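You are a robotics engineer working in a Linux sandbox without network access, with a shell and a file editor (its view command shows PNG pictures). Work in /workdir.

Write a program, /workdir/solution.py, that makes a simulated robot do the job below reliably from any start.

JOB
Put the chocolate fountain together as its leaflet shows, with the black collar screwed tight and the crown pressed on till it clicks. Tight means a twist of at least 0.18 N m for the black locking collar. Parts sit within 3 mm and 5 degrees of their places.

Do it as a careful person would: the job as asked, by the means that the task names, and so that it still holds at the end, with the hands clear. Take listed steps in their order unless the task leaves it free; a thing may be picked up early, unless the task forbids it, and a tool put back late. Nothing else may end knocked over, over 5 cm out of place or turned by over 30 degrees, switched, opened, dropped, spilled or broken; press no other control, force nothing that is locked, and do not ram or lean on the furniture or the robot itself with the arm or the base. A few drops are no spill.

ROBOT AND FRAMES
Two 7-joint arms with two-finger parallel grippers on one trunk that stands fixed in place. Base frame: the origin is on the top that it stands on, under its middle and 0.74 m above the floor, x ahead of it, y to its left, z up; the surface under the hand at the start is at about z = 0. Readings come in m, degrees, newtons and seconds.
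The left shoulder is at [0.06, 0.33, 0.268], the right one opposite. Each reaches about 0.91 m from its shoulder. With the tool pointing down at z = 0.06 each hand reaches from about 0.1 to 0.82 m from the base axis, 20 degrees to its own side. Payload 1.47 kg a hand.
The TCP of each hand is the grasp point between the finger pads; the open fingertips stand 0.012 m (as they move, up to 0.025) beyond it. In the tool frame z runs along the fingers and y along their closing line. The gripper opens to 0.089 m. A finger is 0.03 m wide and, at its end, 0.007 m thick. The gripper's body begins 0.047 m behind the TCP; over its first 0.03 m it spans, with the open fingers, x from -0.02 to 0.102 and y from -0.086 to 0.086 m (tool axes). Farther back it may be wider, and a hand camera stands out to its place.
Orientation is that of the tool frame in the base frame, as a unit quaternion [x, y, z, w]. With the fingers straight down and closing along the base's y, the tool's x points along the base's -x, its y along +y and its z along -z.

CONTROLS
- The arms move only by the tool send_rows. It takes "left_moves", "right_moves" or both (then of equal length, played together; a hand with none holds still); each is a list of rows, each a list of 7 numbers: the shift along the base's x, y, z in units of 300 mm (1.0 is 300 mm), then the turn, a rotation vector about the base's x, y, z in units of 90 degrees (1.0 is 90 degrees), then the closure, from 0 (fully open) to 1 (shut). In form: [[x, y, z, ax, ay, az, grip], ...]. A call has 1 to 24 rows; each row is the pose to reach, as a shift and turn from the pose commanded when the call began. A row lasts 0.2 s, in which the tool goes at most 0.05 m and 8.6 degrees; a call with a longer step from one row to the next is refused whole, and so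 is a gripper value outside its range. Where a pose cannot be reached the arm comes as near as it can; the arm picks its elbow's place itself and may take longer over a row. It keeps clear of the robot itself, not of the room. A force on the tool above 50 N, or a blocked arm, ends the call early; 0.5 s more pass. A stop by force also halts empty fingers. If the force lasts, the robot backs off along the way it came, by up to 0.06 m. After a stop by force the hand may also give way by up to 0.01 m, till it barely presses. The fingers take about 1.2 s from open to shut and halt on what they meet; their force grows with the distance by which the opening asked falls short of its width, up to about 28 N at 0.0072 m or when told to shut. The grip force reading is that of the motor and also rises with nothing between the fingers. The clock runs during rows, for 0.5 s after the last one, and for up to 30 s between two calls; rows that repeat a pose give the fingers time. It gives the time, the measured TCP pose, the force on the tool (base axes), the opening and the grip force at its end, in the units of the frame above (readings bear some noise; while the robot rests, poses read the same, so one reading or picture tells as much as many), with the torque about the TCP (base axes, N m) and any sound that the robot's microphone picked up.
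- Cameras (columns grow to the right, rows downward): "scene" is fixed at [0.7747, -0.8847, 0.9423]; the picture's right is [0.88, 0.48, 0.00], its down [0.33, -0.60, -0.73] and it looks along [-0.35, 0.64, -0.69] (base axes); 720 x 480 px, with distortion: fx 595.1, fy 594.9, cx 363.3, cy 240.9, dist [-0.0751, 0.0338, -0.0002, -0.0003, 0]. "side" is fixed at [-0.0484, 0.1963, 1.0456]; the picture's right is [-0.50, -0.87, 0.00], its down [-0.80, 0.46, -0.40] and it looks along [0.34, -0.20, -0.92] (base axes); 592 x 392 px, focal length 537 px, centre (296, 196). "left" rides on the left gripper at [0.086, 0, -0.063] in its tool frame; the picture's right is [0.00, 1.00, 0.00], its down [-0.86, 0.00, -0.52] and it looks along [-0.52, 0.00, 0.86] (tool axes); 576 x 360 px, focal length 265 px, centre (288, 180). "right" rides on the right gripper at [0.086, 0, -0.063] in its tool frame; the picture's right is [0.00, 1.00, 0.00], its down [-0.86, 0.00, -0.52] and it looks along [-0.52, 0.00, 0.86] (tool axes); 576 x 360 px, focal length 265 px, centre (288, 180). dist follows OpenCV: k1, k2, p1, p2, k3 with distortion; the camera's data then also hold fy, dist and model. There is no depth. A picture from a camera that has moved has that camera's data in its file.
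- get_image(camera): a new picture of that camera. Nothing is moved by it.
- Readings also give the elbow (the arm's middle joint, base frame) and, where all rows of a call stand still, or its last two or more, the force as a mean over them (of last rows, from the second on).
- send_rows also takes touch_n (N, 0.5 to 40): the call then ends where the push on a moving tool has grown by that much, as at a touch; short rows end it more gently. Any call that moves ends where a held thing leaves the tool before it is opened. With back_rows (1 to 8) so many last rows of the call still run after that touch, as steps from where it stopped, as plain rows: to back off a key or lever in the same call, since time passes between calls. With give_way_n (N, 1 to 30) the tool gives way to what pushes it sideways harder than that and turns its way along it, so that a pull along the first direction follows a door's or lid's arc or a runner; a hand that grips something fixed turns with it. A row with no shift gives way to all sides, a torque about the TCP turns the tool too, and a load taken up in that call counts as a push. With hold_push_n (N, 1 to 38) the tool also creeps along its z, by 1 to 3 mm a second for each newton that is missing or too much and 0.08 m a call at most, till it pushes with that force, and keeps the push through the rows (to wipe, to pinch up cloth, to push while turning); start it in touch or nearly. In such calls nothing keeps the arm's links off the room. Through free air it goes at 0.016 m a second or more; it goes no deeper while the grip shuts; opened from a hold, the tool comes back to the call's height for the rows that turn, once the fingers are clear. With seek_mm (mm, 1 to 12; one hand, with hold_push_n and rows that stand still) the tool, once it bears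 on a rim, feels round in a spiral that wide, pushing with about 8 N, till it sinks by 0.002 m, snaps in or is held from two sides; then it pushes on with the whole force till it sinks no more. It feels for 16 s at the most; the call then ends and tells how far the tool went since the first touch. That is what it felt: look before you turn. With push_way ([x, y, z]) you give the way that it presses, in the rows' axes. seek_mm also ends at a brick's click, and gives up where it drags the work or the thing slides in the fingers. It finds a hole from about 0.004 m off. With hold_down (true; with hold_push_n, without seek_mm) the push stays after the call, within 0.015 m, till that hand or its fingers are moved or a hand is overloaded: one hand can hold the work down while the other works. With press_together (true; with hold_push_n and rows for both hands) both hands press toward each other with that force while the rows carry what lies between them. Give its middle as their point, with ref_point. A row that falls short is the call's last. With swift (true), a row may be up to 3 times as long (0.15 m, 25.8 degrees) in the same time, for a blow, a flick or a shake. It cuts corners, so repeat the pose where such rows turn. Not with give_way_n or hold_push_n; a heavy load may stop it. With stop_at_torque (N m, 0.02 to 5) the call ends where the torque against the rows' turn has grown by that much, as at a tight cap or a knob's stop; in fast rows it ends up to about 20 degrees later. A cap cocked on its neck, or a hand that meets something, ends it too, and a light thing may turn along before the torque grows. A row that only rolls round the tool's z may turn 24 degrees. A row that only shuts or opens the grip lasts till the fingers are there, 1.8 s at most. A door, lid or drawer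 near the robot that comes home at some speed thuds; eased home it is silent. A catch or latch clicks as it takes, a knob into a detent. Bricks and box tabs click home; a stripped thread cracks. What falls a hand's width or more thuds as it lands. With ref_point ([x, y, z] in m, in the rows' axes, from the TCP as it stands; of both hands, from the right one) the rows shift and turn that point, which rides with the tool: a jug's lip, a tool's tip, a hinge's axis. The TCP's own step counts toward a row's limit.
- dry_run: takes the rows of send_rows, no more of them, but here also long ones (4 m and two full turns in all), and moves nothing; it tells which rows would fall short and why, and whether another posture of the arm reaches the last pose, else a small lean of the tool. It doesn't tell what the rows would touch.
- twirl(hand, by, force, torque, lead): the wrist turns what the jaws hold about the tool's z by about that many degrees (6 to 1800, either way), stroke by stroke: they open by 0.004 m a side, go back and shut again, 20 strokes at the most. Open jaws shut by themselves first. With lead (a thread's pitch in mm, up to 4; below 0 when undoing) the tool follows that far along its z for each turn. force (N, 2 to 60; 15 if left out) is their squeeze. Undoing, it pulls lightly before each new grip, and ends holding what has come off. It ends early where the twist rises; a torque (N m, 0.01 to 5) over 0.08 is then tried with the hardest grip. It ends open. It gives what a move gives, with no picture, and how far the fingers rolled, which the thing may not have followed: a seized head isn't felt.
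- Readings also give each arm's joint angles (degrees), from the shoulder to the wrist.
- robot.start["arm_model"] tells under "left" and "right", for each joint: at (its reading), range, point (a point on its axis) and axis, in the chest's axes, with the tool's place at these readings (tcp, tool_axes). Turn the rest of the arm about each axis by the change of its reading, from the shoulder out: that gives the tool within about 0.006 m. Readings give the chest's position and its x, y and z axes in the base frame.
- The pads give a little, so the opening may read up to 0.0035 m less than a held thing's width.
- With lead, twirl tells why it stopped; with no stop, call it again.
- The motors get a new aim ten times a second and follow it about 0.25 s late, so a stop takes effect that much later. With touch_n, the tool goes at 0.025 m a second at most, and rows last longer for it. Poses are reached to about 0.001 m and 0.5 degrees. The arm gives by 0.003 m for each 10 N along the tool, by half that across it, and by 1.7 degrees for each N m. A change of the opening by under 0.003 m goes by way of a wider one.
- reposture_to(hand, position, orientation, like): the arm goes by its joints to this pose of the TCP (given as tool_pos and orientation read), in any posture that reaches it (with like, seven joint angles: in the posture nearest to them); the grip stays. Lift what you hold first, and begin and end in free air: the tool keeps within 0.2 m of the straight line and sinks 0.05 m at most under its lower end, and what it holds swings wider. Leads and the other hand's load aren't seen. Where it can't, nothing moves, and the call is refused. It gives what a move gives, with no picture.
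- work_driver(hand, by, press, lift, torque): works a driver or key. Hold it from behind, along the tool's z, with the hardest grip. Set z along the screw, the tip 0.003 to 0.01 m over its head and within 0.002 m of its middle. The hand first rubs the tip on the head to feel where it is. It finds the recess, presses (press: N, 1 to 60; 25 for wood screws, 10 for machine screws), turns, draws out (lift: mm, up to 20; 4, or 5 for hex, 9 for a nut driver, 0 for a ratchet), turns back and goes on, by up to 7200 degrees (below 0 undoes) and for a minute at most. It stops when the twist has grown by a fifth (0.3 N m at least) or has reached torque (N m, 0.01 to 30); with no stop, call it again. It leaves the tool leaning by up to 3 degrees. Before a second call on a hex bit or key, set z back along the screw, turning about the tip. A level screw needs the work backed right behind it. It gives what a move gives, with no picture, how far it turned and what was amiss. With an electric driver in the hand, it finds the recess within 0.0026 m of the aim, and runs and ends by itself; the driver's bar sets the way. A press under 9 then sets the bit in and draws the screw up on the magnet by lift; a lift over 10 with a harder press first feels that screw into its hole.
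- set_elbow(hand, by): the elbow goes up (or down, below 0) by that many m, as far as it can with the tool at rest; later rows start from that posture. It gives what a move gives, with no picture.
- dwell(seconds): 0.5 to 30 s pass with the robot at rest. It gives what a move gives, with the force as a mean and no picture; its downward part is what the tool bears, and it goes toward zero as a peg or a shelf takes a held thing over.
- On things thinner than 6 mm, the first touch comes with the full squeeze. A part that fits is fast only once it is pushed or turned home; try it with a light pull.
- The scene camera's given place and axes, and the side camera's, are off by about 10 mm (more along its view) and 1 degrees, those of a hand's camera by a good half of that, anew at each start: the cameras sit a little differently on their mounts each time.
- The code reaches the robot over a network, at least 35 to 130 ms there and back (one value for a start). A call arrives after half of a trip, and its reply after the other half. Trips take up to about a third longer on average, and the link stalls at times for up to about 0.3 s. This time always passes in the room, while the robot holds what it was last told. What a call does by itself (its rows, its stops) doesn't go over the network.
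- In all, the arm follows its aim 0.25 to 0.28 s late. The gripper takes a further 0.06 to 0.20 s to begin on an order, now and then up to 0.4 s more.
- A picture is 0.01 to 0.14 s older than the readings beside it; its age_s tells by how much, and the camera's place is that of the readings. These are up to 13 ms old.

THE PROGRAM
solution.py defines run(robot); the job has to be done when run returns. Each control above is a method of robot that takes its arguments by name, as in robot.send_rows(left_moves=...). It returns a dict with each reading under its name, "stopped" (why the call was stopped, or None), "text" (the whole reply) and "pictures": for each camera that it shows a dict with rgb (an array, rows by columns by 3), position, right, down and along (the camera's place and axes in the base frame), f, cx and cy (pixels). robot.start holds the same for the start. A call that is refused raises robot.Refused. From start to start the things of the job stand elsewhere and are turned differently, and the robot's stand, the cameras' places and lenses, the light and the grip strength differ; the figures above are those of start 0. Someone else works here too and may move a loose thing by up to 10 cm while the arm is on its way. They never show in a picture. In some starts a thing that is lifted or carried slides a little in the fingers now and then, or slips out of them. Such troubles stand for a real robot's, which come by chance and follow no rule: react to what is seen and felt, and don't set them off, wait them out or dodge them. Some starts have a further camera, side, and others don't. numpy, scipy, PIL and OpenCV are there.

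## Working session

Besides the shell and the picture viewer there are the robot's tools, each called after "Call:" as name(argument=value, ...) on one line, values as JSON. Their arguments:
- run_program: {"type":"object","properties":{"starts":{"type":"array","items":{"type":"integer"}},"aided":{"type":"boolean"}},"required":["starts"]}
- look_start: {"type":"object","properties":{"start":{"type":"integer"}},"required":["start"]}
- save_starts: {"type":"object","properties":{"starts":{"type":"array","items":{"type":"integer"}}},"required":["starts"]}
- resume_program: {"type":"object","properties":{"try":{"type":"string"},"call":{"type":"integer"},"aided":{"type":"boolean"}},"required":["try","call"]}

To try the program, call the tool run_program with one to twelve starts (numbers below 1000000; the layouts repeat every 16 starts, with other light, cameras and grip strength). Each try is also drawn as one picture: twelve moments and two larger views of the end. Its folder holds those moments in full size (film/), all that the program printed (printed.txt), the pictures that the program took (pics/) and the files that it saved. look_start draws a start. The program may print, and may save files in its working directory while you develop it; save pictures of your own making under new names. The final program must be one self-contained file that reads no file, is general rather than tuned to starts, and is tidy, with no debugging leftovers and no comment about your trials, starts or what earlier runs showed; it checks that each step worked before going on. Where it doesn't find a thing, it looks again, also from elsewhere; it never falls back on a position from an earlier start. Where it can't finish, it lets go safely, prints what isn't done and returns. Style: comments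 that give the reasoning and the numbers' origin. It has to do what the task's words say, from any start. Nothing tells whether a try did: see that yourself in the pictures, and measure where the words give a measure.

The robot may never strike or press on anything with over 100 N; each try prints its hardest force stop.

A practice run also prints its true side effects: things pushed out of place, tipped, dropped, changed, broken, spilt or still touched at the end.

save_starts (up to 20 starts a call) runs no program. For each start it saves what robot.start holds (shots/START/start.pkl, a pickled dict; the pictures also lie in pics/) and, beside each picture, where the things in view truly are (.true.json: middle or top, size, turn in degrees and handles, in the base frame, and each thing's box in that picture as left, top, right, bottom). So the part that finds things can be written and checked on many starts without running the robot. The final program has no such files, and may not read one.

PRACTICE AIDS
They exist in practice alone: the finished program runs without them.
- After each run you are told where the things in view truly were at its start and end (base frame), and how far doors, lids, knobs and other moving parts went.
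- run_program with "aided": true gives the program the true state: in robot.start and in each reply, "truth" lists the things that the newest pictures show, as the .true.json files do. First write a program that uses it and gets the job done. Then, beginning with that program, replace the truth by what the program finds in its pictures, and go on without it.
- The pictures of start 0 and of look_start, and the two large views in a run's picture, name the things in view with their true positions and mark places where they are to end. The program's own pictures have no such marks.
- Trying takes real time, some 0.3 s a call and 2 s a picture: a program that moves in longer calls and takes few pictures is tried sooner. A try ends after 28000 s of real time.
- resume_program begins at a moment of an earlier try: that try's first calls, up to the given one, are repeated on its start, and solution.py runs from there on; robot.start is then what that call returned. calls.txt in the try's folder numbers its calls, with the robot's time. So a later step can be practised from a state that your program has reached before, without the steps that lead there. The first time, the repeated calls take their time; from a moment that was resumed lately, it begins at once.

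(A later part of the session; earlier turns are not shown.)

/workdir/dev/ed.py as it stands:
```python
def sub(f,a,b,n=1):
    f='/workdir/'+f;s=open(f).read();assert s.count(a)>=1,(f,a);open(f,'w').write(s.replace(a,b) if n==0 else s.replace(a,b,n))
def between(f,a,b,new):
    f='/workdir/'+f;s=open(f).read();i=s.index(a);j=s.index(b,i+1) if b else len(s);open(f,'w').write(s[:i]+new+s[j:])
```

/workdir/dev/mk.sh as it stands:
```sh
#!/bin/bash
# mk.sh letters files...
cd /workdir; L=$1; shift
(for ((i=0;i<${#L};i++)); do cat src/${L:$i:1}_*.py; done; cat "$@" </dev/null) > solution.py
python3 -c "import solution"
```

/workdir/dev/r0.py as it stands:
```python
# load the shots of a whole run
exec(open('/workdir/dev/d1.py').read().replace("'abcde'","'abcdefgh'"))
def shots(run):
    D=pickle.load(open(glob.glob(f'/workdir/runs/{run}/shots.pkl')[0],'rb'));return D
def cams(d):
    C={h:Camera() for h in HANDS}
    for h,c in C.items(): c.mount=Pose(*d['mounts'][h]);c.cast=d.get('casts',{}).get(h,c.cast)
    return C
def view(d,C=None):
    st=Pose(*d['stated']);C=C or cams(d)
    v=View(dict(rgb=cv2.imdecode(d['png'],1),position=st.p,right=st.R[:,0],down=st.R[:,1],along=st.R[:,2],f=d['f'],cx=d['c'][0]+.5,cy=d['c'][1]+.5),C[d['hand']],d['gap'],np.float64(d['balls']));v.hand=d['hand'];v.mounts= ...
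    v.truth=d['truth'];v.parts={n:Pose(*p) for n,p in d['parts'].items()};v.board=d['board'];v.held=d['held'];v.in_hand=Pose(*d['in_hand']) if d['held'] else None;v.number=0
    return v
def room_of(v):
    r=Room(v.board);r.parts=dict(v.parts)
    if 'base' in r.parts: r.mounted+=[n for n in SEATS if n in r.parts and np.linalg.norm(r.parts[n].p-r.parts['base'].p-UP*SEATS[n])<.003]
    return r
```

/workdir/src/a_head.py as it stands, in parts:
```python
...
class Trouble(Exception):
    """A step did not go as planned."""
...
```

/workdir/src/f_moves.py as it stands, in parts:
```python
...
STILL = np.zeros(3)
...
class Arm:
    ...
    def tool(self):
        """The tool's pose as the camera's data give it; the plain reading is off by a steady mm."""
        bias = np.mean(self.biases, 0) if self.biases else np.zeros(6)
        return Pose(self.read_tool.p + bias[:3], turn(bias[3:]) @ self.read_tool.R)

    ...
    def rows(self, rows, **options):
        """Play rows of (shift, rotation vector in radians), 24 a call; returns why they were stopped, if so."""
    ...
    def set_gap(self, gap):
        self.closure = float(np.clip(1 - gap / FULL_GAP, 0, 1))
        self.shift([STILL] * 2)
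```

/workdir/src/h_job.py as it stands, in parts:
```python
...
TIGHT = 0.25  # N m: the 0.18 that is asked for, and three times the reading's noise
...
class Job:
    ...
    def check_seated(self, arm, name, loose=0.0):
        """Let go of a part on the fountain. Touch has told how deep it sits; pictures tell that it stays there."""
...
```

```bash
cd /workdir; sed -n 1,250p src/h_job.py
```

```text
# ---------------------------------------------------------------------------------------- grips

# The tool's pose in the part's frame, the width between the pads, their opening beforehand, the hand as balls.
Grip = collections.namedtuple("Grip", "cost pose width opening load")


def make_grips(cost, pose, width):
    """A grip with 8 mm of room at each finger, and a dearer one with 4 mm for parts that lie close together."""
    return [Grip(cost + extra, pose, width, width + 2 * room, np.vstack([hand_balls(width + 2 * room), hand_balls(width)]))
            for extra, room in ((0, 0.008), (80, 0.004))]


def band_grips(radius, low, leans, cost=0.0, short=0.0):
    """Grips on a band of this radius (mm), with the pads' lowest corner at height low (mm).

    Leans are from the part's axis, with the camera uppermost, or lowermost if below 0; the first is liked best.
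    For a part that stands close before something, the pads may stop short by so many mm.
    """
    grips = []
    for lean in leans:
        # The corner lies so far from the axis that the pad meets the band within 2 mm above it.
        slope, side = np.tan(np.radians(np.clip(abs(lean), 1, 89))), -1 if lean < 0 else 1
        aside = side * (np.clip(2 / slope - 2 * slope, -min(13, radius - 4), 15) + short)
        axes, corner = tool_axes(0.0, -float(lean)), np.array([-0.015 * side, 0, fingertip(radius / 500)])
        pose = Pose(np.array([aside, 0, low]) / 1000 - axes @ corner, axes)
        grips += make_grips(cost + abs(lean - leans[0]), pose, radius / 500)
    return grips


def cross_grips(radius, height, leans, cost):
    """Grips for a part that lies in a tight spot: across its axis at this height, with the camera on either side."""
    pads = UP * (fingertip(radius / 500) - 0.011)
    attitudes = [tool_axes(0.0, -float(lean)) @ rot_z(flip) for lean in leans for flip in (0.0, 180.0)]
    return [grip for axes in attitudes
            for grip in make_grips(cost, Pose(UP * height / 1000 - axes @ pads, axes), radius / 500)]


def rim_grips():
    """The basin is too wide for the fingers, so they pinch 22 mm of its wall, which slants by 31.5 degrees."""
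    axes = rot_y(31.5) @ rot_z(90.0) @ rot_y(180.0)
    pose = Pose(np.array([0.085, 0, 0.0318]) + axes[:, 2] * (0.022 - fingertip(0.007)), axes)
    return [grip for way in (0.0, 180.0) for grip in make_grips(0, pose * Pose(R=rot_z(way)), 0.007)[:1]]


GRIPS = {
    "ring": band_grips(20.9, 1.5, (0, 15, 30, -20)) + band_grips(20.9, 1.5, (50,), 200),
    "basin": rim_grips(),
    "collar": band_grips(17.6, 3, (0, 15, 30, 45, -15, -30)) + band_grips(17.6, 1.5, (45, 55, -30), 200, short=7),
    "auger": band_grips(12, 88, (0, 30)) + band_grips(12, 70, (60, 90), 80) + cross_grips(12, 20, (90, 115, 140), 200),
    "tower": (band_grips(18.2, 86, (75, 60, 90)) + band_grips(20.8, 48, (75, 90), 15)
              + band_grips(15.6, 121, (0, 25, 50), 15) + cross_grips(23.5, 24, (90, 115, 140), 60)
              + cross_grips(23.5, 10, (90, 115, 140, 155), 300)),
    # Tiers are held by their necks. The lower a tier's seat, the more the hand must lean to pass the tower.
    "large tier": band_grips(25.3, 20.5, (55, 65, 45)),
    "medium tier": band_grips(22.7, 19.5, (35, 20, 50)),
    "small tier": band_grips(20.2, 17.5, (0, 20, 35, 50, -20)),
    "crown": (band_grips(26.9, 6, (0, 20, 40, -15, -30)) + band_grips(26.9, 6, (45, 55, -30), 200, short=8)
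              + cross_grips(26.9, 22, (60, 85, 110), 200) + cross_grips(20.3, -6.5, (135,), 300)),
}

# -------------------------------------------------------------------------------------- the job

# In the leaflet's order: how high each part's foot sits over the base's foot, as felt on lowering it.
SEATS = {"ring": 0.075, "basin": 0.081, "collar": 0.084, "auger": 0.100, "tower": 0.084,
         "large tier": 0.1135, "medium tier": 0.153, "small tier": 0.189, "crown": 0.222}
# How high its foot is when it meets the rim over which it must slide with the least play.
RIMS = {"ring": 0.098, "basin": 0.098, "collar": 0.098, "auger": 0.119, "tower": 0.099,
        "large tier": 0.153, "medium tier": 0.189, "small tier": 0.219, "crown": 0.234}
# The collar first rests on its thread, 3 turns of 2 mm up; the crown on its catch.
LOOSE = {"collar": 0.006, "crown": 0.002}
PITCH = 0.002
LIFT = 0.035  # frees a part of its pedestal or peg, and of low neighbours
HEADROOM = 0.03  # over the fountain's top: a part that slides in the fingers may hang 2 cm lower
TIGHT = 0.25  # N m: the 0.18 that is asked for, and three times the reading's noise

# A place to put a part, how far over it the part arrives, and how far to the side of it it rises to that height.
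Goal = collections.namedtuple("Goal", "pose rise aside")


class Job:
    def __init__(self, robot):
        # Until the board is found, it is taken to lie where it brings the leaflet and the fridge nearest.
        self.link, self.room = Link(robot), Room((0.325, -0.05))
        self.arms = {hand: Arm(self.link, hand, self.room) for hand in HANDS}
        for hand, arm in self.arms.items():
            arm.other = self.arms[OTHER[hand]]
        self.scout = Scout(self.arms, self.room)
        self.stubs, self.grip, self.clicked = [], None, False
        self.failed = []  # (arm, tool pose) of picks that went wrong

    # ---------------------------------------------------------------------------------- places

    def seat(self, name):
        return Pose([*self.room.parts["base"].p[:2], BOARD_TOP + SEATS[name]])

    def seat_goal(self, name):
        """The part rises 25 mm outside the basin, and arrives high enough to clear the top even if it has slid."""
        pose = self.seat(name).moved(UP * LOOSE.get(name, 0))
        top = max(self.room.parts[other].p[2] + SHAPES[other].height for other in self.room.mounted)
        return Goal(pose, top + HEADROOM - pose.p[2], SHAPES["basin"].radius + SHAPES[name].radius + 0.025)

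    def is_placed(self, name):
        """Whether the part was last seen at its seat, or as high over it as it rests before it is fastened."""
        pose, middle = self.room.parts[name], SHAPES[name].middle
        off = pose.to_world(middle) - self.seat(name).to_world(middle)
        return (np.hypot(*off[:2]) < 0.0028 and -0.0028 < off[2] < 0.0028 + LOOSE.get(name, 0)
                and angle_between(pose.axis, UP) < 4.5)

    def spare_goals(self, name):
        """Free places on the board to set a part down, the roomiest first.

        Long parts are laid flat; a crown that is upside down can be turned back by way of its side.
        """
        attitudes = [Pose()] * (name not in ("tower", "auger")) + lying(name)[::3] * (name in LYING)
        spots = ColourMap.area(self.room.board - BOARD_HALF, self.room.board + BOARD_HALF)[::8, ::8].reshape(-1, 3)
        found = []
        for attitude, spot in itertools.product(attitudes, spots):
            pose = attitude.moved(spot + UP * BOARD_TOP)
            points = pose.to_world(BULKS[name].cover[:, :3])
            if (self.room.floor(points) > 0).all():
                room = min(np.min(self.room.distances(points, [name])[1:]),
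                           np.linalg.norm(points[:, None, :2] - self.stubs, axis=-1).min() - 0.025)
                found.append((min(room, 0.05) - 0.05 * np.linalg.norm(spot[:2] - self.room.board), room, pose))
        return [Goal(pose, 0.03, 0.0) for _, room, pose in sorted(found, key=lambda item: -item[0]) if room > 0.015]

    # -------------------------------------------------------------------------------- planning

    def landings(self, arm, name, grip, goal):
        """The ways to hold the part over the goal: options, and free (costs, option numbers, postures); or None."""
        options = [Option(0, [tool.moved(UP * rise) for rise in np.linspace(0, goal.rise, 6)], grip.load)
                   for tool in around(goal.pose, grip.pose)]
        batches = list(arm.free_postures(options, [name], lambda q, _: 0))
        return (options, *(np.concatenate(column)[::5] for column in zip(*batches))) if batches else None

    def failures(self, arm, tool):
        """How often a pick much like this one has gone wrong: within 2 cm and some 20 degrees."""
        return sum(arm is other and np.linalg.norm(tool.p - tried.p) < 0.02 and np.linalg.norm(tool.R - tried.R) < 0.5
                   for other, tried in self.failed)

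    def picks(self, arm, name, goal):
        """Yields (plan, option, grip) for picking the part up so that this arm can take it to the goal."""
        pose, options, owners, landings = self.room.parts[name], [], [], {}
        back = 0.06 if pose.p[2] < 0.15 else 0.1  # high on the fountain the fingers must also pass the tower
        for k, grip in enumerate(GRIPS[name]):
            own = [Option(grip.cost + 150 * self.failures(arm, tool),
                          [tool.moved(-tool.axis * back * share) for share in (0, 0.5, 1)], grip.load)
                   for tool in around(pose, grip.pose)]
            own = [option for option in own if arm.hand_room(option, [name]) > 0]
            if own:
                if grip.pose not in landings:
                    landings[grip.pose] = self.landings(arm, name, grip, goal)
                if landings[grip.pose]:
                    options, owners = options + own, owners + [k] * len(own)

        def effort(q, which):
            total, owner = 0.25 * joint_distance(q, arm.q), np.array(owners)[which]
            for k in set(owner):
                _, costs, _, ends = landings[GRIPS[name][k].pose]
                total[owner == k] += (costs + 0.7 * joint_distance(q[owner == k, None], ends)).min(1)
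            return total

        for plan in itertools.islice(arm.plans(options, [name], effort), 12):
            option = options[plan.option]
            if arm.straight_way(plan.posture, [option.tools[0].moved(UP * LIFT)]) is not None:
                yield plan, option, GRIPS[name][owners[plan.option]]

    def best_pick(self, name, goal):
        """The cheaper of the two arms' best picks as (arm, plan, option, grip), or None."""
        found = [(arm, *pick) for arm in self.arms.values() for pick in itertools.islice(self.picks(arm, name, goal), 1)]
        return min(found, key=lambda pick: pick[1].cost, default=None)

    def choose(self, name):
        """A goal and a pick for the part: straight to its seat, else to a place from where that can be done."""
        for arm in self.arms.values():
            arm.park()
        goal, pose = self.seat_goal(name), self.room.parts[name]
        pick = self.best_pick(name, goal)
        if pick:
            return goal, pick
        for spare in self.spare_goals(name)[:18]:
            self.room.parts[name] = spare.pose
            onward = self.best_pick(name, goal)
            self.room.parts[name] = pose
            pick = onward and self.best_pick(name, spare)
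            if pick:
                return spare, pick
        self.scout.forget(name)
        raise Trouble("neither arm can take the %s from where it lies" % name)

    # -------------------------------------------------------------------------------- handling

    def reach_round(self, arm, name, plan, option, grip):
        """Bring the open fingers round a part, after a last look at it."""
        planned, middle = self.room.parts[name], SHAPES[name].middle
        arm.enter([plan])
        arm.set_gap(grip.opening)
        if not self.scout.confirm(name, self.scout.picture(arm)):
            self.scout.forget(name)
            raise Trouble("the %s is not where it was" % name)
        pose = self.room.parts[name]
        shift = pose.to_world(middle) - planned.to_world(middle)
        tools = [tool.turned(swing(planned.axis, pose.axis), planned.to_world(middle)).moved(shift) for tool in option.tools]
        as_planned = is_near(name, planned, pose) or (
            angle_between(planned.axis, pose.axis) < 15 and arm.straight_way(arm.q, tools[::-1]) is not None)
        if not as_planned or arm.hand_room(option._replace(tools=tools), [name]) < -0.001:
            raise Trouble("the %s lies otherwise than it seemed" % name)
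        arm.go(tools[1])
        arm.move(tools[0], step=0.005, touch_n=5)
        if np.linalg.norm(arm.tool.p - tools[0].p) > 0.004:
            raise Trouble("the fingers met something at the %s" % name)

    def pick(self, arm, name, plan, option, grip):
        self.grip = grip
        self.reach_round(arm, name, plan, option, grip)
        arm.set_gap(0)
        # The pads give by up to 3.5 mm.
        if not -0.0045 < arm.gap - grip.width < 0.002:
            self.scout.forget(name)
            raise Trouble("the fingers closed to %.0f mm on the %s" % (1000 * arm.gap, name))
        arm.held, arm.in_hand = name, grip.pose.inverse()
        self.scout.forget(name)

    def lift(self, arm):
        """Raise the held part till it is clear of its surroundings, or as far as the arm can."""
        # Beside an arm's foot the way up must slant: the zone that the robot keeps hands out of widens upward.
        hand, foot = hand_balls(arm.gap), SHOULDER * MIRROR["left" if arm.tool.p[1] > 0 else "right"]
        room = (capsule_distance(arm.tool.to_world(hand[:, :3]) + UP * LIFT, KEEP_OUT) - hand[:, 3]).min()
        if room < 0:
            arm.go(arm.tool.moved(UP * LIFT + unit((arm.tool.p - foot) * [1, 1, 0]) * (0.006 - room)))
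        tools = [arm.tool.moved(UP * height) for height in (LIFT, 0.07, 0.11, 0.16)]
        tools = [tool for tool in tools if arm.straight_way(arm.q, [tool]) is not None] or tools[:1]
        arm.go(max(tools, key=lambda tool: min(arm.load_clearance(tool.p, tool.R, arm.load()).min(), 0.012)))

    def carry(self, arm, goal):
        """Take the held part to over the goal. It stays low till it is beside it, so that a slip does little harm."""
        landings = self.landings(arm, arm.held, self.grip._replace(pose=arm.in_hand.inverse()), goal)
        toward = ((arm.tool * arm.in_hand).to_world(SHAPES[arm.held].middle) - goal.pose.p) * [1, 1, 0]
        aside = toward * min(1, goal.aside / (np.linalg.norm(toward) + 1e-9))
        fall = UP * (goal.pose.p[2] + goal.rise - BOARD_TOP - 0.045)
        ways = []
        if landings:
            options, costs, numbers, ends = landings
            costs = costs + 0.7 * joint_distance(ends, arm.q)
            for k in np.argsort(costs)[:8]:
                over = options[numbers[k]].tools[-1]
                rising = arm.straight_way(ends[k], [over])
                if rising is not None:
                    out = [over.moved(aside - fall * share) for share in (0, 0.5, 1) if np.linalg.norm(aside) > 0.09]
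```

```bash
cd /workdir; sed -n 251,480p src/h_job.py; cat dev/hooks.py
```

```text
                    out, entry = arm.free_part(rising[-1], out)
                    plan = Plan(costs[k] + 0.3 * joint_distance(entry, arm.q) - 15 * len(out), len(ways), ends[k], entry)
                    ways.append((plan, out[:1] * (len(out) > 1) + [over] * bool(out)))
        for tool in ways[arm.enter(sorted((plan for plan, _ in ways), key=lambda plan: plan.cost)).option][1]:
            arm.go(tool)

    def align(self, arm, doubt):
        """Measure the held part over the fountain and line it up there; returns its height over its seat."""
        for _ in range(3):
            # The tower's mouth nearly touches the camera of the hand that holds it, and hides the rest.
            self.scout.measure_held(arm, from_beside=doubt or arm.held == "tower")
            goal, part = self.seat_goal(arm.held), arm.tool * arm.in_hand
            if angle_between(part.axis, UP) < 6 and np.linalg.norm((part.p - goal.pose.p)[:2]) < 0.02:
                arm.go(Pose(goal.pose.p + UP * (goal.rise - HEADROOM + 0.01), swing(part.axis, UP) @ part.R) * arm.in_hand.inverse())
                return (arm.tool * arm.in_hand).p[2] - goal.pose.p[2]
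            self.carry(arm, goal)
            doubt = True
        raise Trouble("the %s does not stay put in the fingers" % arm.held)

    @staticmethod
    def feel_in(arm, weight, probes):
        """Press on a part that is caught, and step toward the side that bears; returns whether it came free."""
        rows = [-UP * 0.0015] + [-UP * 0.0025] * 4  # some 4 N
        for _ in range(probes):
            arm.shift(rows)
            # About a point 3 cm up its axis, a rim's push from below and a wall's from the side turn it alike.
            force, torque = arm.wrench((arm.tool * arm.in_hand).to_world(UP * 0.03))
            if force[2] + weight < 1.5 and np.hypot(*force[:2]) < 2:
                return True
            step = 0.001 * unit(np.cross(UP, torque))
            rows = [UP * 0.0045] + [step + UP * rise for rise in (0.0045, 0.0025, 0.001, 0, 0, 0, 0)]
        return False

    def insert(self, arm, name):
        """Lower the held part over its rim and onto its seat, by feel."""
        goal = self.seat_goal(name)
        rim = BOARD_TOP + RIMS[name] - goal.pose.p[2]
        # A part that goes no farther when it is this near to its seat is down, and has slid in the fingers.
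        near = min(0.008, 0.45 * rim)
        for attempt in range(4):
            short = self.align(arm, doubt=attempt > 0)
            arm.shift([STILL] * 3)
            weight, bottom = -arm.reading("mean force")[2], arm.tool.p[2] - short
            for _ in range(4):
                touched = arm.sink(short + 0.01, [short - rim, short, short + 0.004])
                short = arm.tool.p[2] - bottom
                if short < 0.003 or not self.feel_in(arm, weight, 3 if short < near else 8):
                    break
                short = arm.tool.p[2] - bottom
            if touched and short < near:
                return
            arm.go(Pose([*arm.tool.p[:2], bottom + goal.rise], arm.tool.R))
        raise Trouble("the %s does not go down" % name)

    def press(self, arm):
        """Press the held crown down, 3 N harder each time, till it clicks; the arm stops itself at 50 N."""
        for _ in range(14):
            self.clicked = self.clicked or any(sound in self.link.sounds for sound in ("snap", "click"))
            if self.clicked or arm.reading("wrist_force")[2] > 35:
                return
            arm.shift([-UP * 0.001] * 3)

    def let_go(self, arm):
        arm.held = None
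        arm.set_gap(self.grip.opening)
        arm.back_off()

    def check_seated(self, arm, name, loose=0.0):
        """Let go of a part on the fountain. Touch has told how deep it sits; pictures tell that it stays there."""
        self.room.parts[name] = self.seat(name).moved(UP * loose)
        self.let_go(arm)
        for view in self.scout.views_of(name, self.scout.picture(arm)):
            if self.scout.track([view], self.room.mounted + [name]) and self.scout.shows(name, view):
                return
        self.scout.forget(name)
        raise Trouble("the %s is not seen in its place" % name)

    def transfer(self, name):
        goal, (arm, plan, option, grip) = self.choose(name)
        self.failed.append((arm, option.tools[0]))
        self.pick(arm, name, plan, option, grip)
        self.lift(arm)
        self.failed.pop()
        self.carry(arm, goal)
        if goal.aside:
            self.link.sounds = ""
            self.insert(arm, name)
            if name == "crown":
                self.press(arm)
            self.check_seated(arm, name, 0 if self.clicked else LOOSE.get(name, 0))
        else:
            self.lay_down(arm)

    def reach_seated(self, name, grip):
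        """Bring the open fingers of either arm round a part on the fountain, from above; returns that arm."""
        for arm in self.arms.values():
            arm.park()
        options = [Option(0, [tool, tool.moved(UP * 0.03), tool.moved(UP * 0.06)], grip.load)
                   for tool in around(self.room.parts[name], grip.pose)]
        # The last joint does the screwing, so it should stand in the middle of its range.
        found = [(arm, plan) for arm in self.arms.values() for plan in itertools.islice(
            arm.plans(options, [name], lambda q, _: 0.3 * joint_distance(q, arm.q) + np.abs(q[:, 6])), 1)]
        if not found:
            raise Trouble("neither arm reaches the %s" % name)
        (arm, plan), self.grip = min(found, key=lambda item: item[1].cost), grip
        self.reach_round(arm, name, plan, options[plan.option], grip)
        return arm

    def tighten(self):
        """Screw the collar down, and feel that it is tight."""
        grip = band_grips(17.6, 4, (0,))[0]
        arm, seat = self.reach_seated("collar", grip), self.seat("collar")
        lowest, middle = (seat * grip.pose).p[2], self.room.parts["collar"].to_world(SHAPES["collar"].middle)
        for _ in range(4):
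            arm.go(Pose([*middle[:2], max(arm.tool.p[2], lowest + PITCH)], swing(arm.tool.axis, -UP) @ arm.tool.R))
            if self.link.call("twirl", hand=arm.hand, by=720, force=15, torque=TIGHT, lead=1000 * PITCH)["stopped"]:
                break
        arm.set_gap(0)
        twist = 0.0
        for _ in range(8):
            arm.rows([(STILL, arm.tool.axis * np.radians(1.5))] * 4)
            twist = max(twist, -arm.reading("wrist_torque") @ arm.tool.axis)
            if twist > TIGHT:
                break
        self.check_seated(arm, "collar")
        if twist < TIGHT - 0.03:
            raise Trouble("the collar is not tight (%.2f N m)" % twist)

    def press_home(self):
        """Press on a crown that rests loosely on the tower."""
        arm = self.reach_seated("crown", GRIPS["crown"][0])
        arm.set_gap(0)
        self.link.sounds = ""
        self.press(arm)
        self.check_seated(arm, "crown")
        if not self.clicked:
            raise Trouble("the crown has not clicked")

    # --------------------------------------------------------------------------------- mishaps

    def set_down(self, arm):
        """Put the held part on a free place; if it sits too askew for that, the hand takes its usual pose."""
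        name, goals = arm.held, self.spare_goals(arm.held)[:12]
        for in_hand, goal in itertools.product((arm.in_hand, self.grip.pose.inverse()), goals):
            arm.in_hand = in_hand
            with contextlib.suppress(Blocked):
                self.carry(arm, goal)
                break
        self.lay_down(arm)

    def lay_down(self, arm):
        """Lower the held part straight down till it touches, and let go."""
        name, part = arm.held, arm.tool * arm.in_hand
        height = part.to_world(BULKS[name].cover[:, :3])[:, 2].min() - BOARD_TOP
        arm.sink(height + 0.02, [height, height + 0.004, height + 0.008])
        self.room.parts[name] = arm.tool * arm.in_hand
        self.let_go(arm)
        self.scout.inspect(name, self.scout.picture(arm))

    def recover(self):
        """After a mishap: set down what is still held, and get the open hands clear."""
        for arm in self.arms.values():
            if arm.held:
                with contextlib.suppress(Trouble):  # emptied fingers take a moment to shut
                    arm.shift([STILL] * 3)
                if arm.gap > self.grip.width - 0.006:
                    self.set_down(arm)
                else:
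                    self.scout.forget(arm.held, (arm.tool * arm.in_hand).p)
                    arm.held = None
            if arm.closure == 1:
                arm.set_gap(self.grip.opening)
            if arm.load_clearance(arm.tool.p, arm.tool.R, arm.load()).min() < 0.015:
                arm.back_off()

    # ------------------------------------------------------------------------------ the whole

    def mount(self, name):
        """Bring one part to its seat and fasten it, starting afresh after each mishap."""
        for attempt in range(10):
            try:
                if attempt:
                    self.recover()
                if name not in self.room.parts:
                    self.scout.find(name, self.seat(name))
                if not self.is_placed(name):
                    self.transfer(name)
                if name in self.room.parts and self.is_placed(name):
                    if name == "collar":
                        self.tighten()
                    if name == "crown" and not self.clicked:
                        self.press_home()
                    self.room.parts[name] = self.seat(name)
                    self.room.mounted.append(name)
                    return
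            except Trouble as trouble:
                print("While fitting the %s: %s." % (name, trouble))
        raise Trouble("the %s could not be fitted" % name)

    def assemble(self):
        self.scout.survey()
        # The ring's pedestal and the auger's peg stay on the board.
        self.stubs = np.array([self.room.parts[name].p[:2] for name in ("base", "ring", "auger") if name in self.room.parts])
        for name in SEATS:
            self.mount(name)

    def withdraw(self):
        """Leave nothing in the hands, and take them away."""
        with contextlib.suppress(Trouble):
            self.recover()
        for arm in self.arms.values():
            with contextlib.suppress(Trouble):
                if arm.held:
                    self.lay_down(arm)
                arm.park()


def run(robot):
    job = Job(robot)
    try:
        job.assemble()
    except Trouble as trouble:
        print("Not done, as %s: %s." % (trouble, ", ".join(name for name in SEATS if name not in job.room.mounted)))
    else:
        print("The fountain is put together: the collar is tight and the crown has clicked.")
    job.withdraw()


# ---- development hooks: log to files, never steer
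import pickle, traceback, os
np.set_printoptions(precision=1, suppress=True, linewidth=200)
NAMES={'black locking collar':'collar','brown crown cup':'crown','chocolate fountain base':'base','cream auger':'auger','large steel tier':'large tier','medium steel tier':'medium tier','small steel tier':'small tier','red sealing ring':'ring','steel chocolate basin':'basin','stepped steel tower':'tower','teal fountain board':'board','chocolate fountain leaflet':'leaflet'}
LIMITS=[110,8];TR={};SHOTS=[];LOGF=[];CTX={'clock':0,'n':0,'depth':0,'job':None,'cpu':time.process_time(),'t0':time.time(),'trouble':0}
def note(*a):
    if not LOGF: LOGF.append(open('log.txt','w'))
    print('%4.0f %4.0f'%(CTX['clock'],time.time()-CTX['t0']),'  '*CTX['depth'],*a,file=LOGF[0],flush=True)
def err(name,pose):
    t=TR.get(name)
    if pose is None: return 'none'+(' true %s t%s'%(t['centre'],t['tilt']) if t else '')
    m=pose.to_world(SHAPES[name].middle);s='at %s tilt %.1f'%(m*1000,angle_between(pose.axis,UP))
    if t:
        c=np.array(t['centre'])
        if name=='base': c=c+.005*np.array([np.cos(np.radians(t['yaw']+90)),np.sin(np.radians(t['yaw']+90)),0])
        s+=' ERR %s dt %.0f'%((m-c)*1000,angle_between(pose.axis,UP)-t['tilt'])+(' (old)' if t['n']!=CTX['pic'] else '')
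    return s
_call=Link.call
def _logged(self,control,**k):
    CTX['n']+=1;before=self.reply;raw=getattr(self.robot,control);got={}
    class R:
        Refused=self.robot.Refused
        def __getattr__(s,n):
            def f(**kk): got['r']=raw(**kk);return got['r']
            return f
    robot,self.robot=self.robot,R()
    try: return _call(self,control,**k)
    finally:
        self.robot=robot;r=got.get('r')
        if r is None: note('REFUSED',control)
        else:
            CTX['clock']=r.get('clock',CTX['clock'])
            if r.get('truth'):
                CTX['pic']=CTX['n'];t=r['truth'];t=t['things'] if isinstance(t,dict) else t
                if control=='get_image':
                    for x in t:
                        n=NAMES.get(x['name'],x['name']);o=TR.get(n);job=CTX['job']
                        if o and job and n in job.room.parts and o.get('free') and np.linalg.norm(np.subtract(o['centre'],x['centre']))>.004: note('MOVED',n,o['centre'],'->',x['centre'],'tilt',x['tilt'])
                        TR[n]=dict(x,n=CTX['n'],free=job and n in job.room.parts)
            extra={a:b for a,b in r.items() if not a.startswith(('stops so far','head pan','stopped in','left_','right_','chest','left joints','right joints')) and a not in('pictures','text','truth','clock','stopped','arm_model')}
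            h=k.get('hand') or ('left' if 'left_moves' in k else 'right')
            opts={a:b for a,b in k.items() if a not in('left_moves','right_moves','hand','position','orientation','like','camera')}
            if control!='get_image':
                q=np.array(r[h+'_joint angles']);F=np.array(r[h+'_wrist_force'])
                if extra or (r['stopped'] and 'changed by' not in r['stopped']) or control=='twirl' or np.abs(F).max()>9 or abs(r[h+'_wrist_torque'][2])>.12 or os.environ.get('ALL') or ('like' in k and np.abs(q-k['like']).max()>20):
                    note('.',CTX['n'],control,h,opts,'p',np.array(r[h+'_tool_pos'])*1000,'F',F,'T',np.array(r[h+'_wrist_torque'])*100,'gap %.1f'%(r[h+'_finger_gap']*1000),extra or '',(r['stopped'] or '')[:70],np.round(q-k['like']) if 'like' in k else '')
Link.call=_logged
def wrap(cls,meth,after=None,show=True):
    f=getattr(cls,meth)
    def g(self,*a,**k):
        names=[x if isinstance(x,str) else x.hand for x in a if isinstance(x,(str,Arm))]
        if show: note(meth,*names);CTX['depth']+=1
        t=time.process_time()
        try: r=f(self,*a,**k)
        except Trouble as e: note('TROUBLE in',meth,e);CTX['trouble']+=3*(meth=='find');raise
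        finally:
            if show: CTX['depth']-=1
        if after: after(self,r,time.process_time()-t,*a,**k)
        return r
    setattr(cls,meth,g)
def _pic(s,v,t,arm):
    if len(SHOTS)>LIMITS[0] or CTX['trouble']>LIMITS[1]: raise RuntimeError('dev limit')
    P=lambda p:(p.p,p.R)
    SHOTS.append(dict(n=CTX['n'],clock=CTX['clock'],hand=arm.hand,casts={h:c.cast for h,c in s.cameras.items()},gap=v.gap,balls=np.float32(v.robot_balls),png=cv2.imencode('.png',v.rgb)[1],stated=P(v.stated),f=v.focal,c=v.centre,
        mounts={h:P(c.mount) for h,c in s.cameras.items()},truth=dict(TR),parts={n:P(p) for n,p in s.room.parts.items()},board=s.room.board,held=arm.held,in_hand=P(arm.in_hand) if arm.held else None,q=arm.q,qo=arm.other.q));v.number=len(SHOTS)-1
wrap(Scout,'picture',_pic,False)
def _survey(s,r,t):
    note('cpu %.0f'%t,'mounts',[(c.mount.p*1000,Rotation.from_matrix(c.mount.R).as_rotvec()*1000,c.cast*100) for c in s.cameras.values()])
    for n,p in s.room.parts.items(): note('  ',n,err(n,p))
wrap(Scout,'survey',_survey);wrap(Scout,'inspect');wrap(Scout,'find')
wrap(Scout,'confirm',lambda s,r,t,name,view:note('confirm',name,'#%d'%view.number,r,'m %.2f'%match([view],name,s.room.parts[name],s.room.without(name)),'views',len(s.seen[name]),err(name,s.room.parts[name])),False)
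def _held(s,V,t,arm,**k):
    v=V[0]
    p=v.tool*arm.in_hand;g=CTX['job'].grip.pose;nom=v.tool*g.inverse();m=SHAPES[arm.held].middle
    note('held',arm.held,'#%d'%v.number,'a',*['%.2f'%agreement([u],arm.held,p,s.room.without(arm.held))[0] for u in V],'slide',(p.to_world(m)-nom.to_world(m))@v.tool.R*1000,np.degrees(np.cross(nom.axis,p.axis)@v.tool.R),err(arm.held,p))
wrap(Scout,'measure_held',_held,False)
wrap(Scout,'track',lambda s,r,t,v,*a:note('track #%d'%v[-1].number,r,err('base',s.room.parts['base'])),False)
def _shows(s,r,t,name,v):
    pose,others,sh=s.room.parts[name],s.room.without(name),grid(0.0015,0.0005,(-0.001,0,0.001))
    note('shows',name,'#%d'%v.number,r,'m %.2f'%match([v],name,pose.moved(sh[agreement([v],name,pose,others,sh).argmax()]),others),err(name,pose))
wrap(Scout,'shows',_shows,False)
def _choose(s,r,t,name):
    goal,(arm,plan,option,grip)=r
    note('chose',arm.hand,'cost %.0f'%plan.cost,'lean %.0f'%angle_between(grip.pose.axis,-UP),'width %.1f open %.1f'%(grip.width*1000,grip.opening*1000),'q',np.round(plan.posture),'goal',goal.pose.p*1000,'cpu %.0f'%t)
wrap(Job,'choose',_choose,False)
wrap(Job,'pick',lambda s,r,t,arm,*a:note('gripped gap %.1f'%(arm.gap*1000),'F',arm.reading('wrist_force'),'grip',arm.reading('grasp_force')),False)
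wrap(Job,'carry',lambda s,r,t,arm,*a:note('carried gap %.1f'%(arm.gap*1000),'q',np.round(arm.q),'F',arm.reading('wrist_force')),False)
def _sink(arm,r,t,*a):
    p=arm.tool*arm.in_hand;g=CTX['job'].seat_goal(arm.held).pose;note('sank',arm.held,r,'off',(p.p-g.p)*1000)
wrap(Arm,'sink',_sink,False)
def _wrench(arm,r,t,about):
    p=arm.tool*arm.in_hand;g=CTX['job'].seat_goal(arm.held).pose;note('  probe off',(p.p-g.p)*1000,'F',r[0],'T',r[1]*100)
wrap(Arm,'wrench',_wrench,False)
for _m in ('mount','tighten','press','press_home','set_down','withdraw'): wrap(Job,_m)
wrap(Job,'recover',lambda s,r,t:CTX.update(trouble=CTX['trouble']+1))
_print=print
def print(*a,**k):
    if not k: note('PRINT',*a)
    _print(*a,**k)
_run=run
def run(robot):
    init=Job.__init__
    def i(s,r): init(s,r);CTX['job']=s
    Job.__init__=i
    try: _run(robot)
    except Exception: note(traceback.format_exc());print('CRASH')
    note('END calls',CTX['n'],'pics',len(SHOTS),'cpu %.0f'%(time.process_time()-CTX['cpu']))
    note('TRUE',{n:(np.array(t['centre'])*1000,t['tilt']) for n,t in TR.items()})
    pickle.dump(SHOTS,open('shots.pkl','wb'))
```

```bash
cd /workdir; cp -r src dev/src_0300; cat > /tmp/e.py <<'EOF'
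exec(open('/workdir/dev/ed.py').read())
between('src/h_job.py','''        arm.set_gap(0)
        twist = 0.0''','''    def press_home''','''        # A slow last twist with the full squeeze is the proof: only a tight collar stops it.
        arm.set_gap(0)
        rolls = [(STILL, arm.tool.axis * np.radians(angle)) for angle in range(1, 21)]
        stopped = arm.rows(rolls, stop_at_torque=TIGHT) or ""
        self.check_seated(arm, "collar")
        if "torque" not in stopped:
            raise Trouble("the collar is not tight")

''')
EOF
python3 /tmp/e.py; dev/mk.sh abcdefgh; awk 'length>120{print FILENAME": "FNR": "length}' src/*.py; cat dev/r3.py | head -60; cat dev/t20.py | head -40
```

```text
src/d_vision.py: 345: 124
src/d_vision.py: 381: 123
src/e_room.py: 13: 125
src/e_room.py: 84: 124
src/e_room.py: 95: 122
src/f_moves.py: 110: 122
src/f_moves.py: 299: 126
src/g_scout.py: 27: 122
src/g_scout.py: 36: 125
src/g_scout.py: 172: 126
src/g_scout.py: 190: 131
src/g_scout.py: 217: 122
src/g_scout.py: 232: 123
src/h_job.py: 11: 123
src/h_job.py: 171: 121
src/h_job.py: 204: 125
src/h_job.py: 252: 121
src/h_job.py: 264: 133
src/h_job.py: 450: 125
# a job as it stood at a shot
exec(open('/workdir/dev/r0.py').read())
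class Stub:
    class Refused(Exception): pass
    def __init__(s): s.start={}
def put(job,h,q,gap=.088):
    p,R=forward(h,q);job.link.reply.update({h+'_joint angles':np.array(q),h+'_tool_pos':p,h+'_orientation':Rotation.from_matrix(R).as_quat(),h+'_finger_gap':gap})
def job_at(D,k):
    d=D[k];v=view(d);job=Job(Stub());job.room.board=v.board;job.room.parts=dict(v.parts)
    job.room.mounted=['base']+[n for n in SEATS if n in v.parts and job.is_placed(n)]
    job.scout.cameras.update(v.mounts);put(job,v.hand,d['q'],v.gap);put(job,OTHER[v.hand],d['qo'])
    job.stubs=np.array([v.board+o for o in ((-.105,.125),(-.1,-.11))]);return job,v
def parked(job):
    for h in HANDS: q=PARKED[h].copy();q[6]=job.arms[h].q[6];put(job,h,q)
# t20.py run name shots... : replay find's search
exec(open('/workdir/dev/r3.py').read())
D=shots(sys.argv[1]);name=sys.argv[2]
for ks in sys.argv[3:]:
    ks=list(map(int,ks.split(',')));V=[view(D[k]) for k in ks];room=room_of(V[-1]);room.parts.pop(name,None);T=V[-1].truth[name]
    f=sorted([it for A in attitudes_of(name) for it in search(V,name,A,room)],key=lambda it:-it[0])
    print(ks,'true tilt',T['tilt'],[('%.2f'%s,'e%.0f'%(1000*np.linalg.norm(p.to_world(SHAPES[name].middle)-T['centre'])),'t%.0f'%angle_between(p.axis,UP)) for s,p in f[:5]])
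```

```bash
cd /workdir; cat dev/r0.py; cat dev/sum.py; cat dev/chaos.py; cat dev/stunts.py; ls runs | tail -30
```

```text
# load the shots of a whole run
exec(open('/workdir/dev/d1.py').read().replace("'abcde'","'abcdefgh'"))
def shots(run):
    D=pickle.load(open(glob.glob(f'/workdir/runs/{run}/shots.pkl')[0],'rb'));return D
def cams(d):
    C={h:Camera() for h in HANDS}
    for h,c in C.items(): c.mount=Pose(*d['mounts'][h]);c.cast=d.get('casts',{}).get(h,c.cast)
    return C
def view(d,C=None):
    st=Pose(*d['stated']);C=C or cams(d)
    v=View(dict(rgb=cv2.imdecode(d['png'],1),position=st.p,right=st.R[:,0],down=st.R[:,1],along=st.R[:,2],f=d['f'],cx=d['c'][0]+.5,cy=d['c'][1]+.5),C[d['hand']],d['gap'],np.float64(d['balls']));v.hand=d['hand'];v.mounts=C
    v.truth=d['truth'];v.parts={n:Pose(*p) for n,p in d['parts'].items()};v.board=d['board'];v.held=d['held'];v.in_hand=Pose(*d['in_hand']) if d['held'] else None;v.number=0
    return v
def room_of(v):
    r=Room(v.board);r.parts=dict(v.parts)
    if 'base' in r.parts: r.mounted+=[n for n in SEATS if n in r.parts and np.linalg.norm(r.parts[n].p-r.parts['base'].p-UP*SEATS[n])<.003]
    return r
# sum.py run [-v]: one block per start
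import sys,re,glob
for d in sorted(glob.glob('/workdir/runs/%s_start*'%sys.argv[1]),key=lambda d:int(d.split('start')[-1])):
    try: L=open(d+'/log.txt').read().split('\n')
    except OSError: print(d,'no log');continue
    out=[];odd=[];cur=None
    for l in L:
        w=l.split()
        if len(w)<3: continue
        t,k=w[0],w[2]
        if k=='mount': cur=[''.join(x[:4] for x in w[3:4]),''];out.append(cur)
        elif cur and k=='chose': cur[1]+=w[3][0].upper()
        elif cur and k=='held': cur[1]+='h';idle=True
        elif cur and k=='probe': cur[1]+='.'
        elif cur and k=='sank': z=float(re.findall(r'-?[\d.]+',l.split('off')[1])[2]);cur[1]+='(%.0f)'%z
        elif cur and k=='shows': cur[1]+=' '+re.search(r'm 0(\.\d+)',l).group(1)
        if k in('DROP','PRINT','MOVED','Traceback','find') and not(k=='MOVED' and 'collar [0.3' in l and '0.1]' in l) or ('heard' in l and 'snap' not in l) or (k=='track' and 'False' in l) or 'Error' in l or (k=='.' and re.search('stopped|left the|out of reach',l) and not re.search('twirl|changed by',l)):
            x=' '.join(w[2:]);x=re.sub(r' p \[.*gap','',x)
            if not x.startswith('PRINT The fountain is put'): odd.append(t+' '+x[:150])
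        if k=='END': end=t+'s '+' '.join(w[3:])
    ok=any('The fountain is put' in l for l in L)
    print('== %s %s %s: '%(d.split('_')[-1],'OK' if ok else 'FAIL',end)+' | '.join(a+' '+b for a,b in out))
    for o in odd[:int(sys.argv[2]) if len(sys.argv)>2 else 10]: print('     ',o)

# ---- development only: let go of the held part at random moments, to try the recovery
LIMITS[:]=[130,16]
CH={'rng':None,'n':collections.Counter(),'due':{}}
_plain=Link.call
def _chaos(self,control,**k):
    r=_plain(self,control,**k);job=CTX['job']
    if CH['rng'] is None: CH['rng']=np.random.default_rng(int(time.time()*1e6)%2**32)
    for arm in job.arms.values():
        if arm.held and control in('send_rows','reposture_to') and (k.get('hand')==arm.hand or arm.hand+'_moves' in k) and 'touch_n' not in k:
            n=arm.held
            if n not in CH['due']: CH['due'][n]=CH['rng'].integers(1,6) if CH['rng'].random()<CHANCE.get(n,.6) else -1
            CH['due'][n]-=1
            if CH['due'][n]==0:
                part=arm.tool*arm.in_hand;note('DROP',n,part.to_world(SHAPES[n].middle)*1000,'tilt %.0f'%angle_between(part.axis,UP))
                c=1-(arm.gap+.012)/FULL_GAP
                _plain(self,'send_rows',**{arm.hand+'_moves':[[0,0,0,0,0,0,c]]*3})
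                raise Trouble('the part slipped out of the fingers')
    return r
Link.call=_chaos
CHANCE={}
_recover=Job.recover
def _rec(s):
    try: _recover(s)
    finally: pass
def _found(s,r,t,name,*a):
    x=TR.get(name);note('PRINT','FOUND',name,err(name,s.room.parts.get(name)))
wrap(Scout,'find',_found,False)

# ---- development only: first lay some parts in awkward attitudes, to try the recovery
LIMITS[:]=[150,16]
def stunt(job,name,poses):
    for arm in job.arms.values(): arm.park()
    for pose in poses:
        goal=Goal(pose,.03,0.);pick=job.best_pick(name,goal)
        if pick:
            job.choose=lambda n:(goal,pick)
            try: job.transfer(name)
            except Trouble as e: note('PRINT stunt trouble',e);job.recover()
            finally: del job.choose
            note('PRINT STUNT',name,'aim tilt %.0f'%angle_between(pose.axis,UP),err(name,job.room.parts.get(name)));return True
    note('PRINT STUNT impossible',name)
_mount=Job.mount
def _stunt_mount(job,name):
    rng=np.random.default_rng(int(time.time()*1e6)%2**32);S=SHAPES[name]
    if name in job.room.parts and name in('ring','collar','auger','tower','crown') and rng.random()<.7:
        spots=[g.pose.to_world(S.middle)*[1,1,0]+UP*BOARD_TOP for g in job.spare_goals(name)[:60:20]]
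        L=lying(name);L=[L[i] for i in rng.permutation(24)[:8]]
        if name=='tower':
            poses=[]
            for side,b in itertools.product((-1,1),(-20,-35,-5)):
                d=rot_z(float(-side*b))[:,0]*1;n=np.cross(UP,d)*-side
                poses.append(S.resting(94,np.degrees(np.arctan2(-d[1],-d[0]))).moved(np.array([.06,.33*side,0])+n*.092+d*.005))
            stunt(job,name,poses)
        else:
            stunt(job,name,[a.moved(s) for s in spots for a in L])
            if name=='crown' and name in job.room.parts and rng.random()<.7: stunt(job,name,[S.resting(180,0).moved(s) for s in spots])
        job.scout.forget(name,job.room.parts[name].p if name in job.room.parts else job.scout.last_place.get(name))
    _mount(job,name)
Job.mount=_stunt_mount
def _found(s,r,t,name,*a): note('PRINT','FOUND',name,err(name,s.room.parts.get(name)))
wrap(Scout,'find',_found,False)
025_start43
025_start45
025_start46
025_start47
026_start48
026_start49
026_start50
026_start51
026_start52
026_start53
026_start54
026_start55
026_start56
026_start57
026_start58
026_start59
027_start0
028_start56
028_start60
028_start61
028_start62
028_start63
028_start64
028_start65
028_start66
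028_start67
028_start68
028_start69
028_start70
029_start66
```

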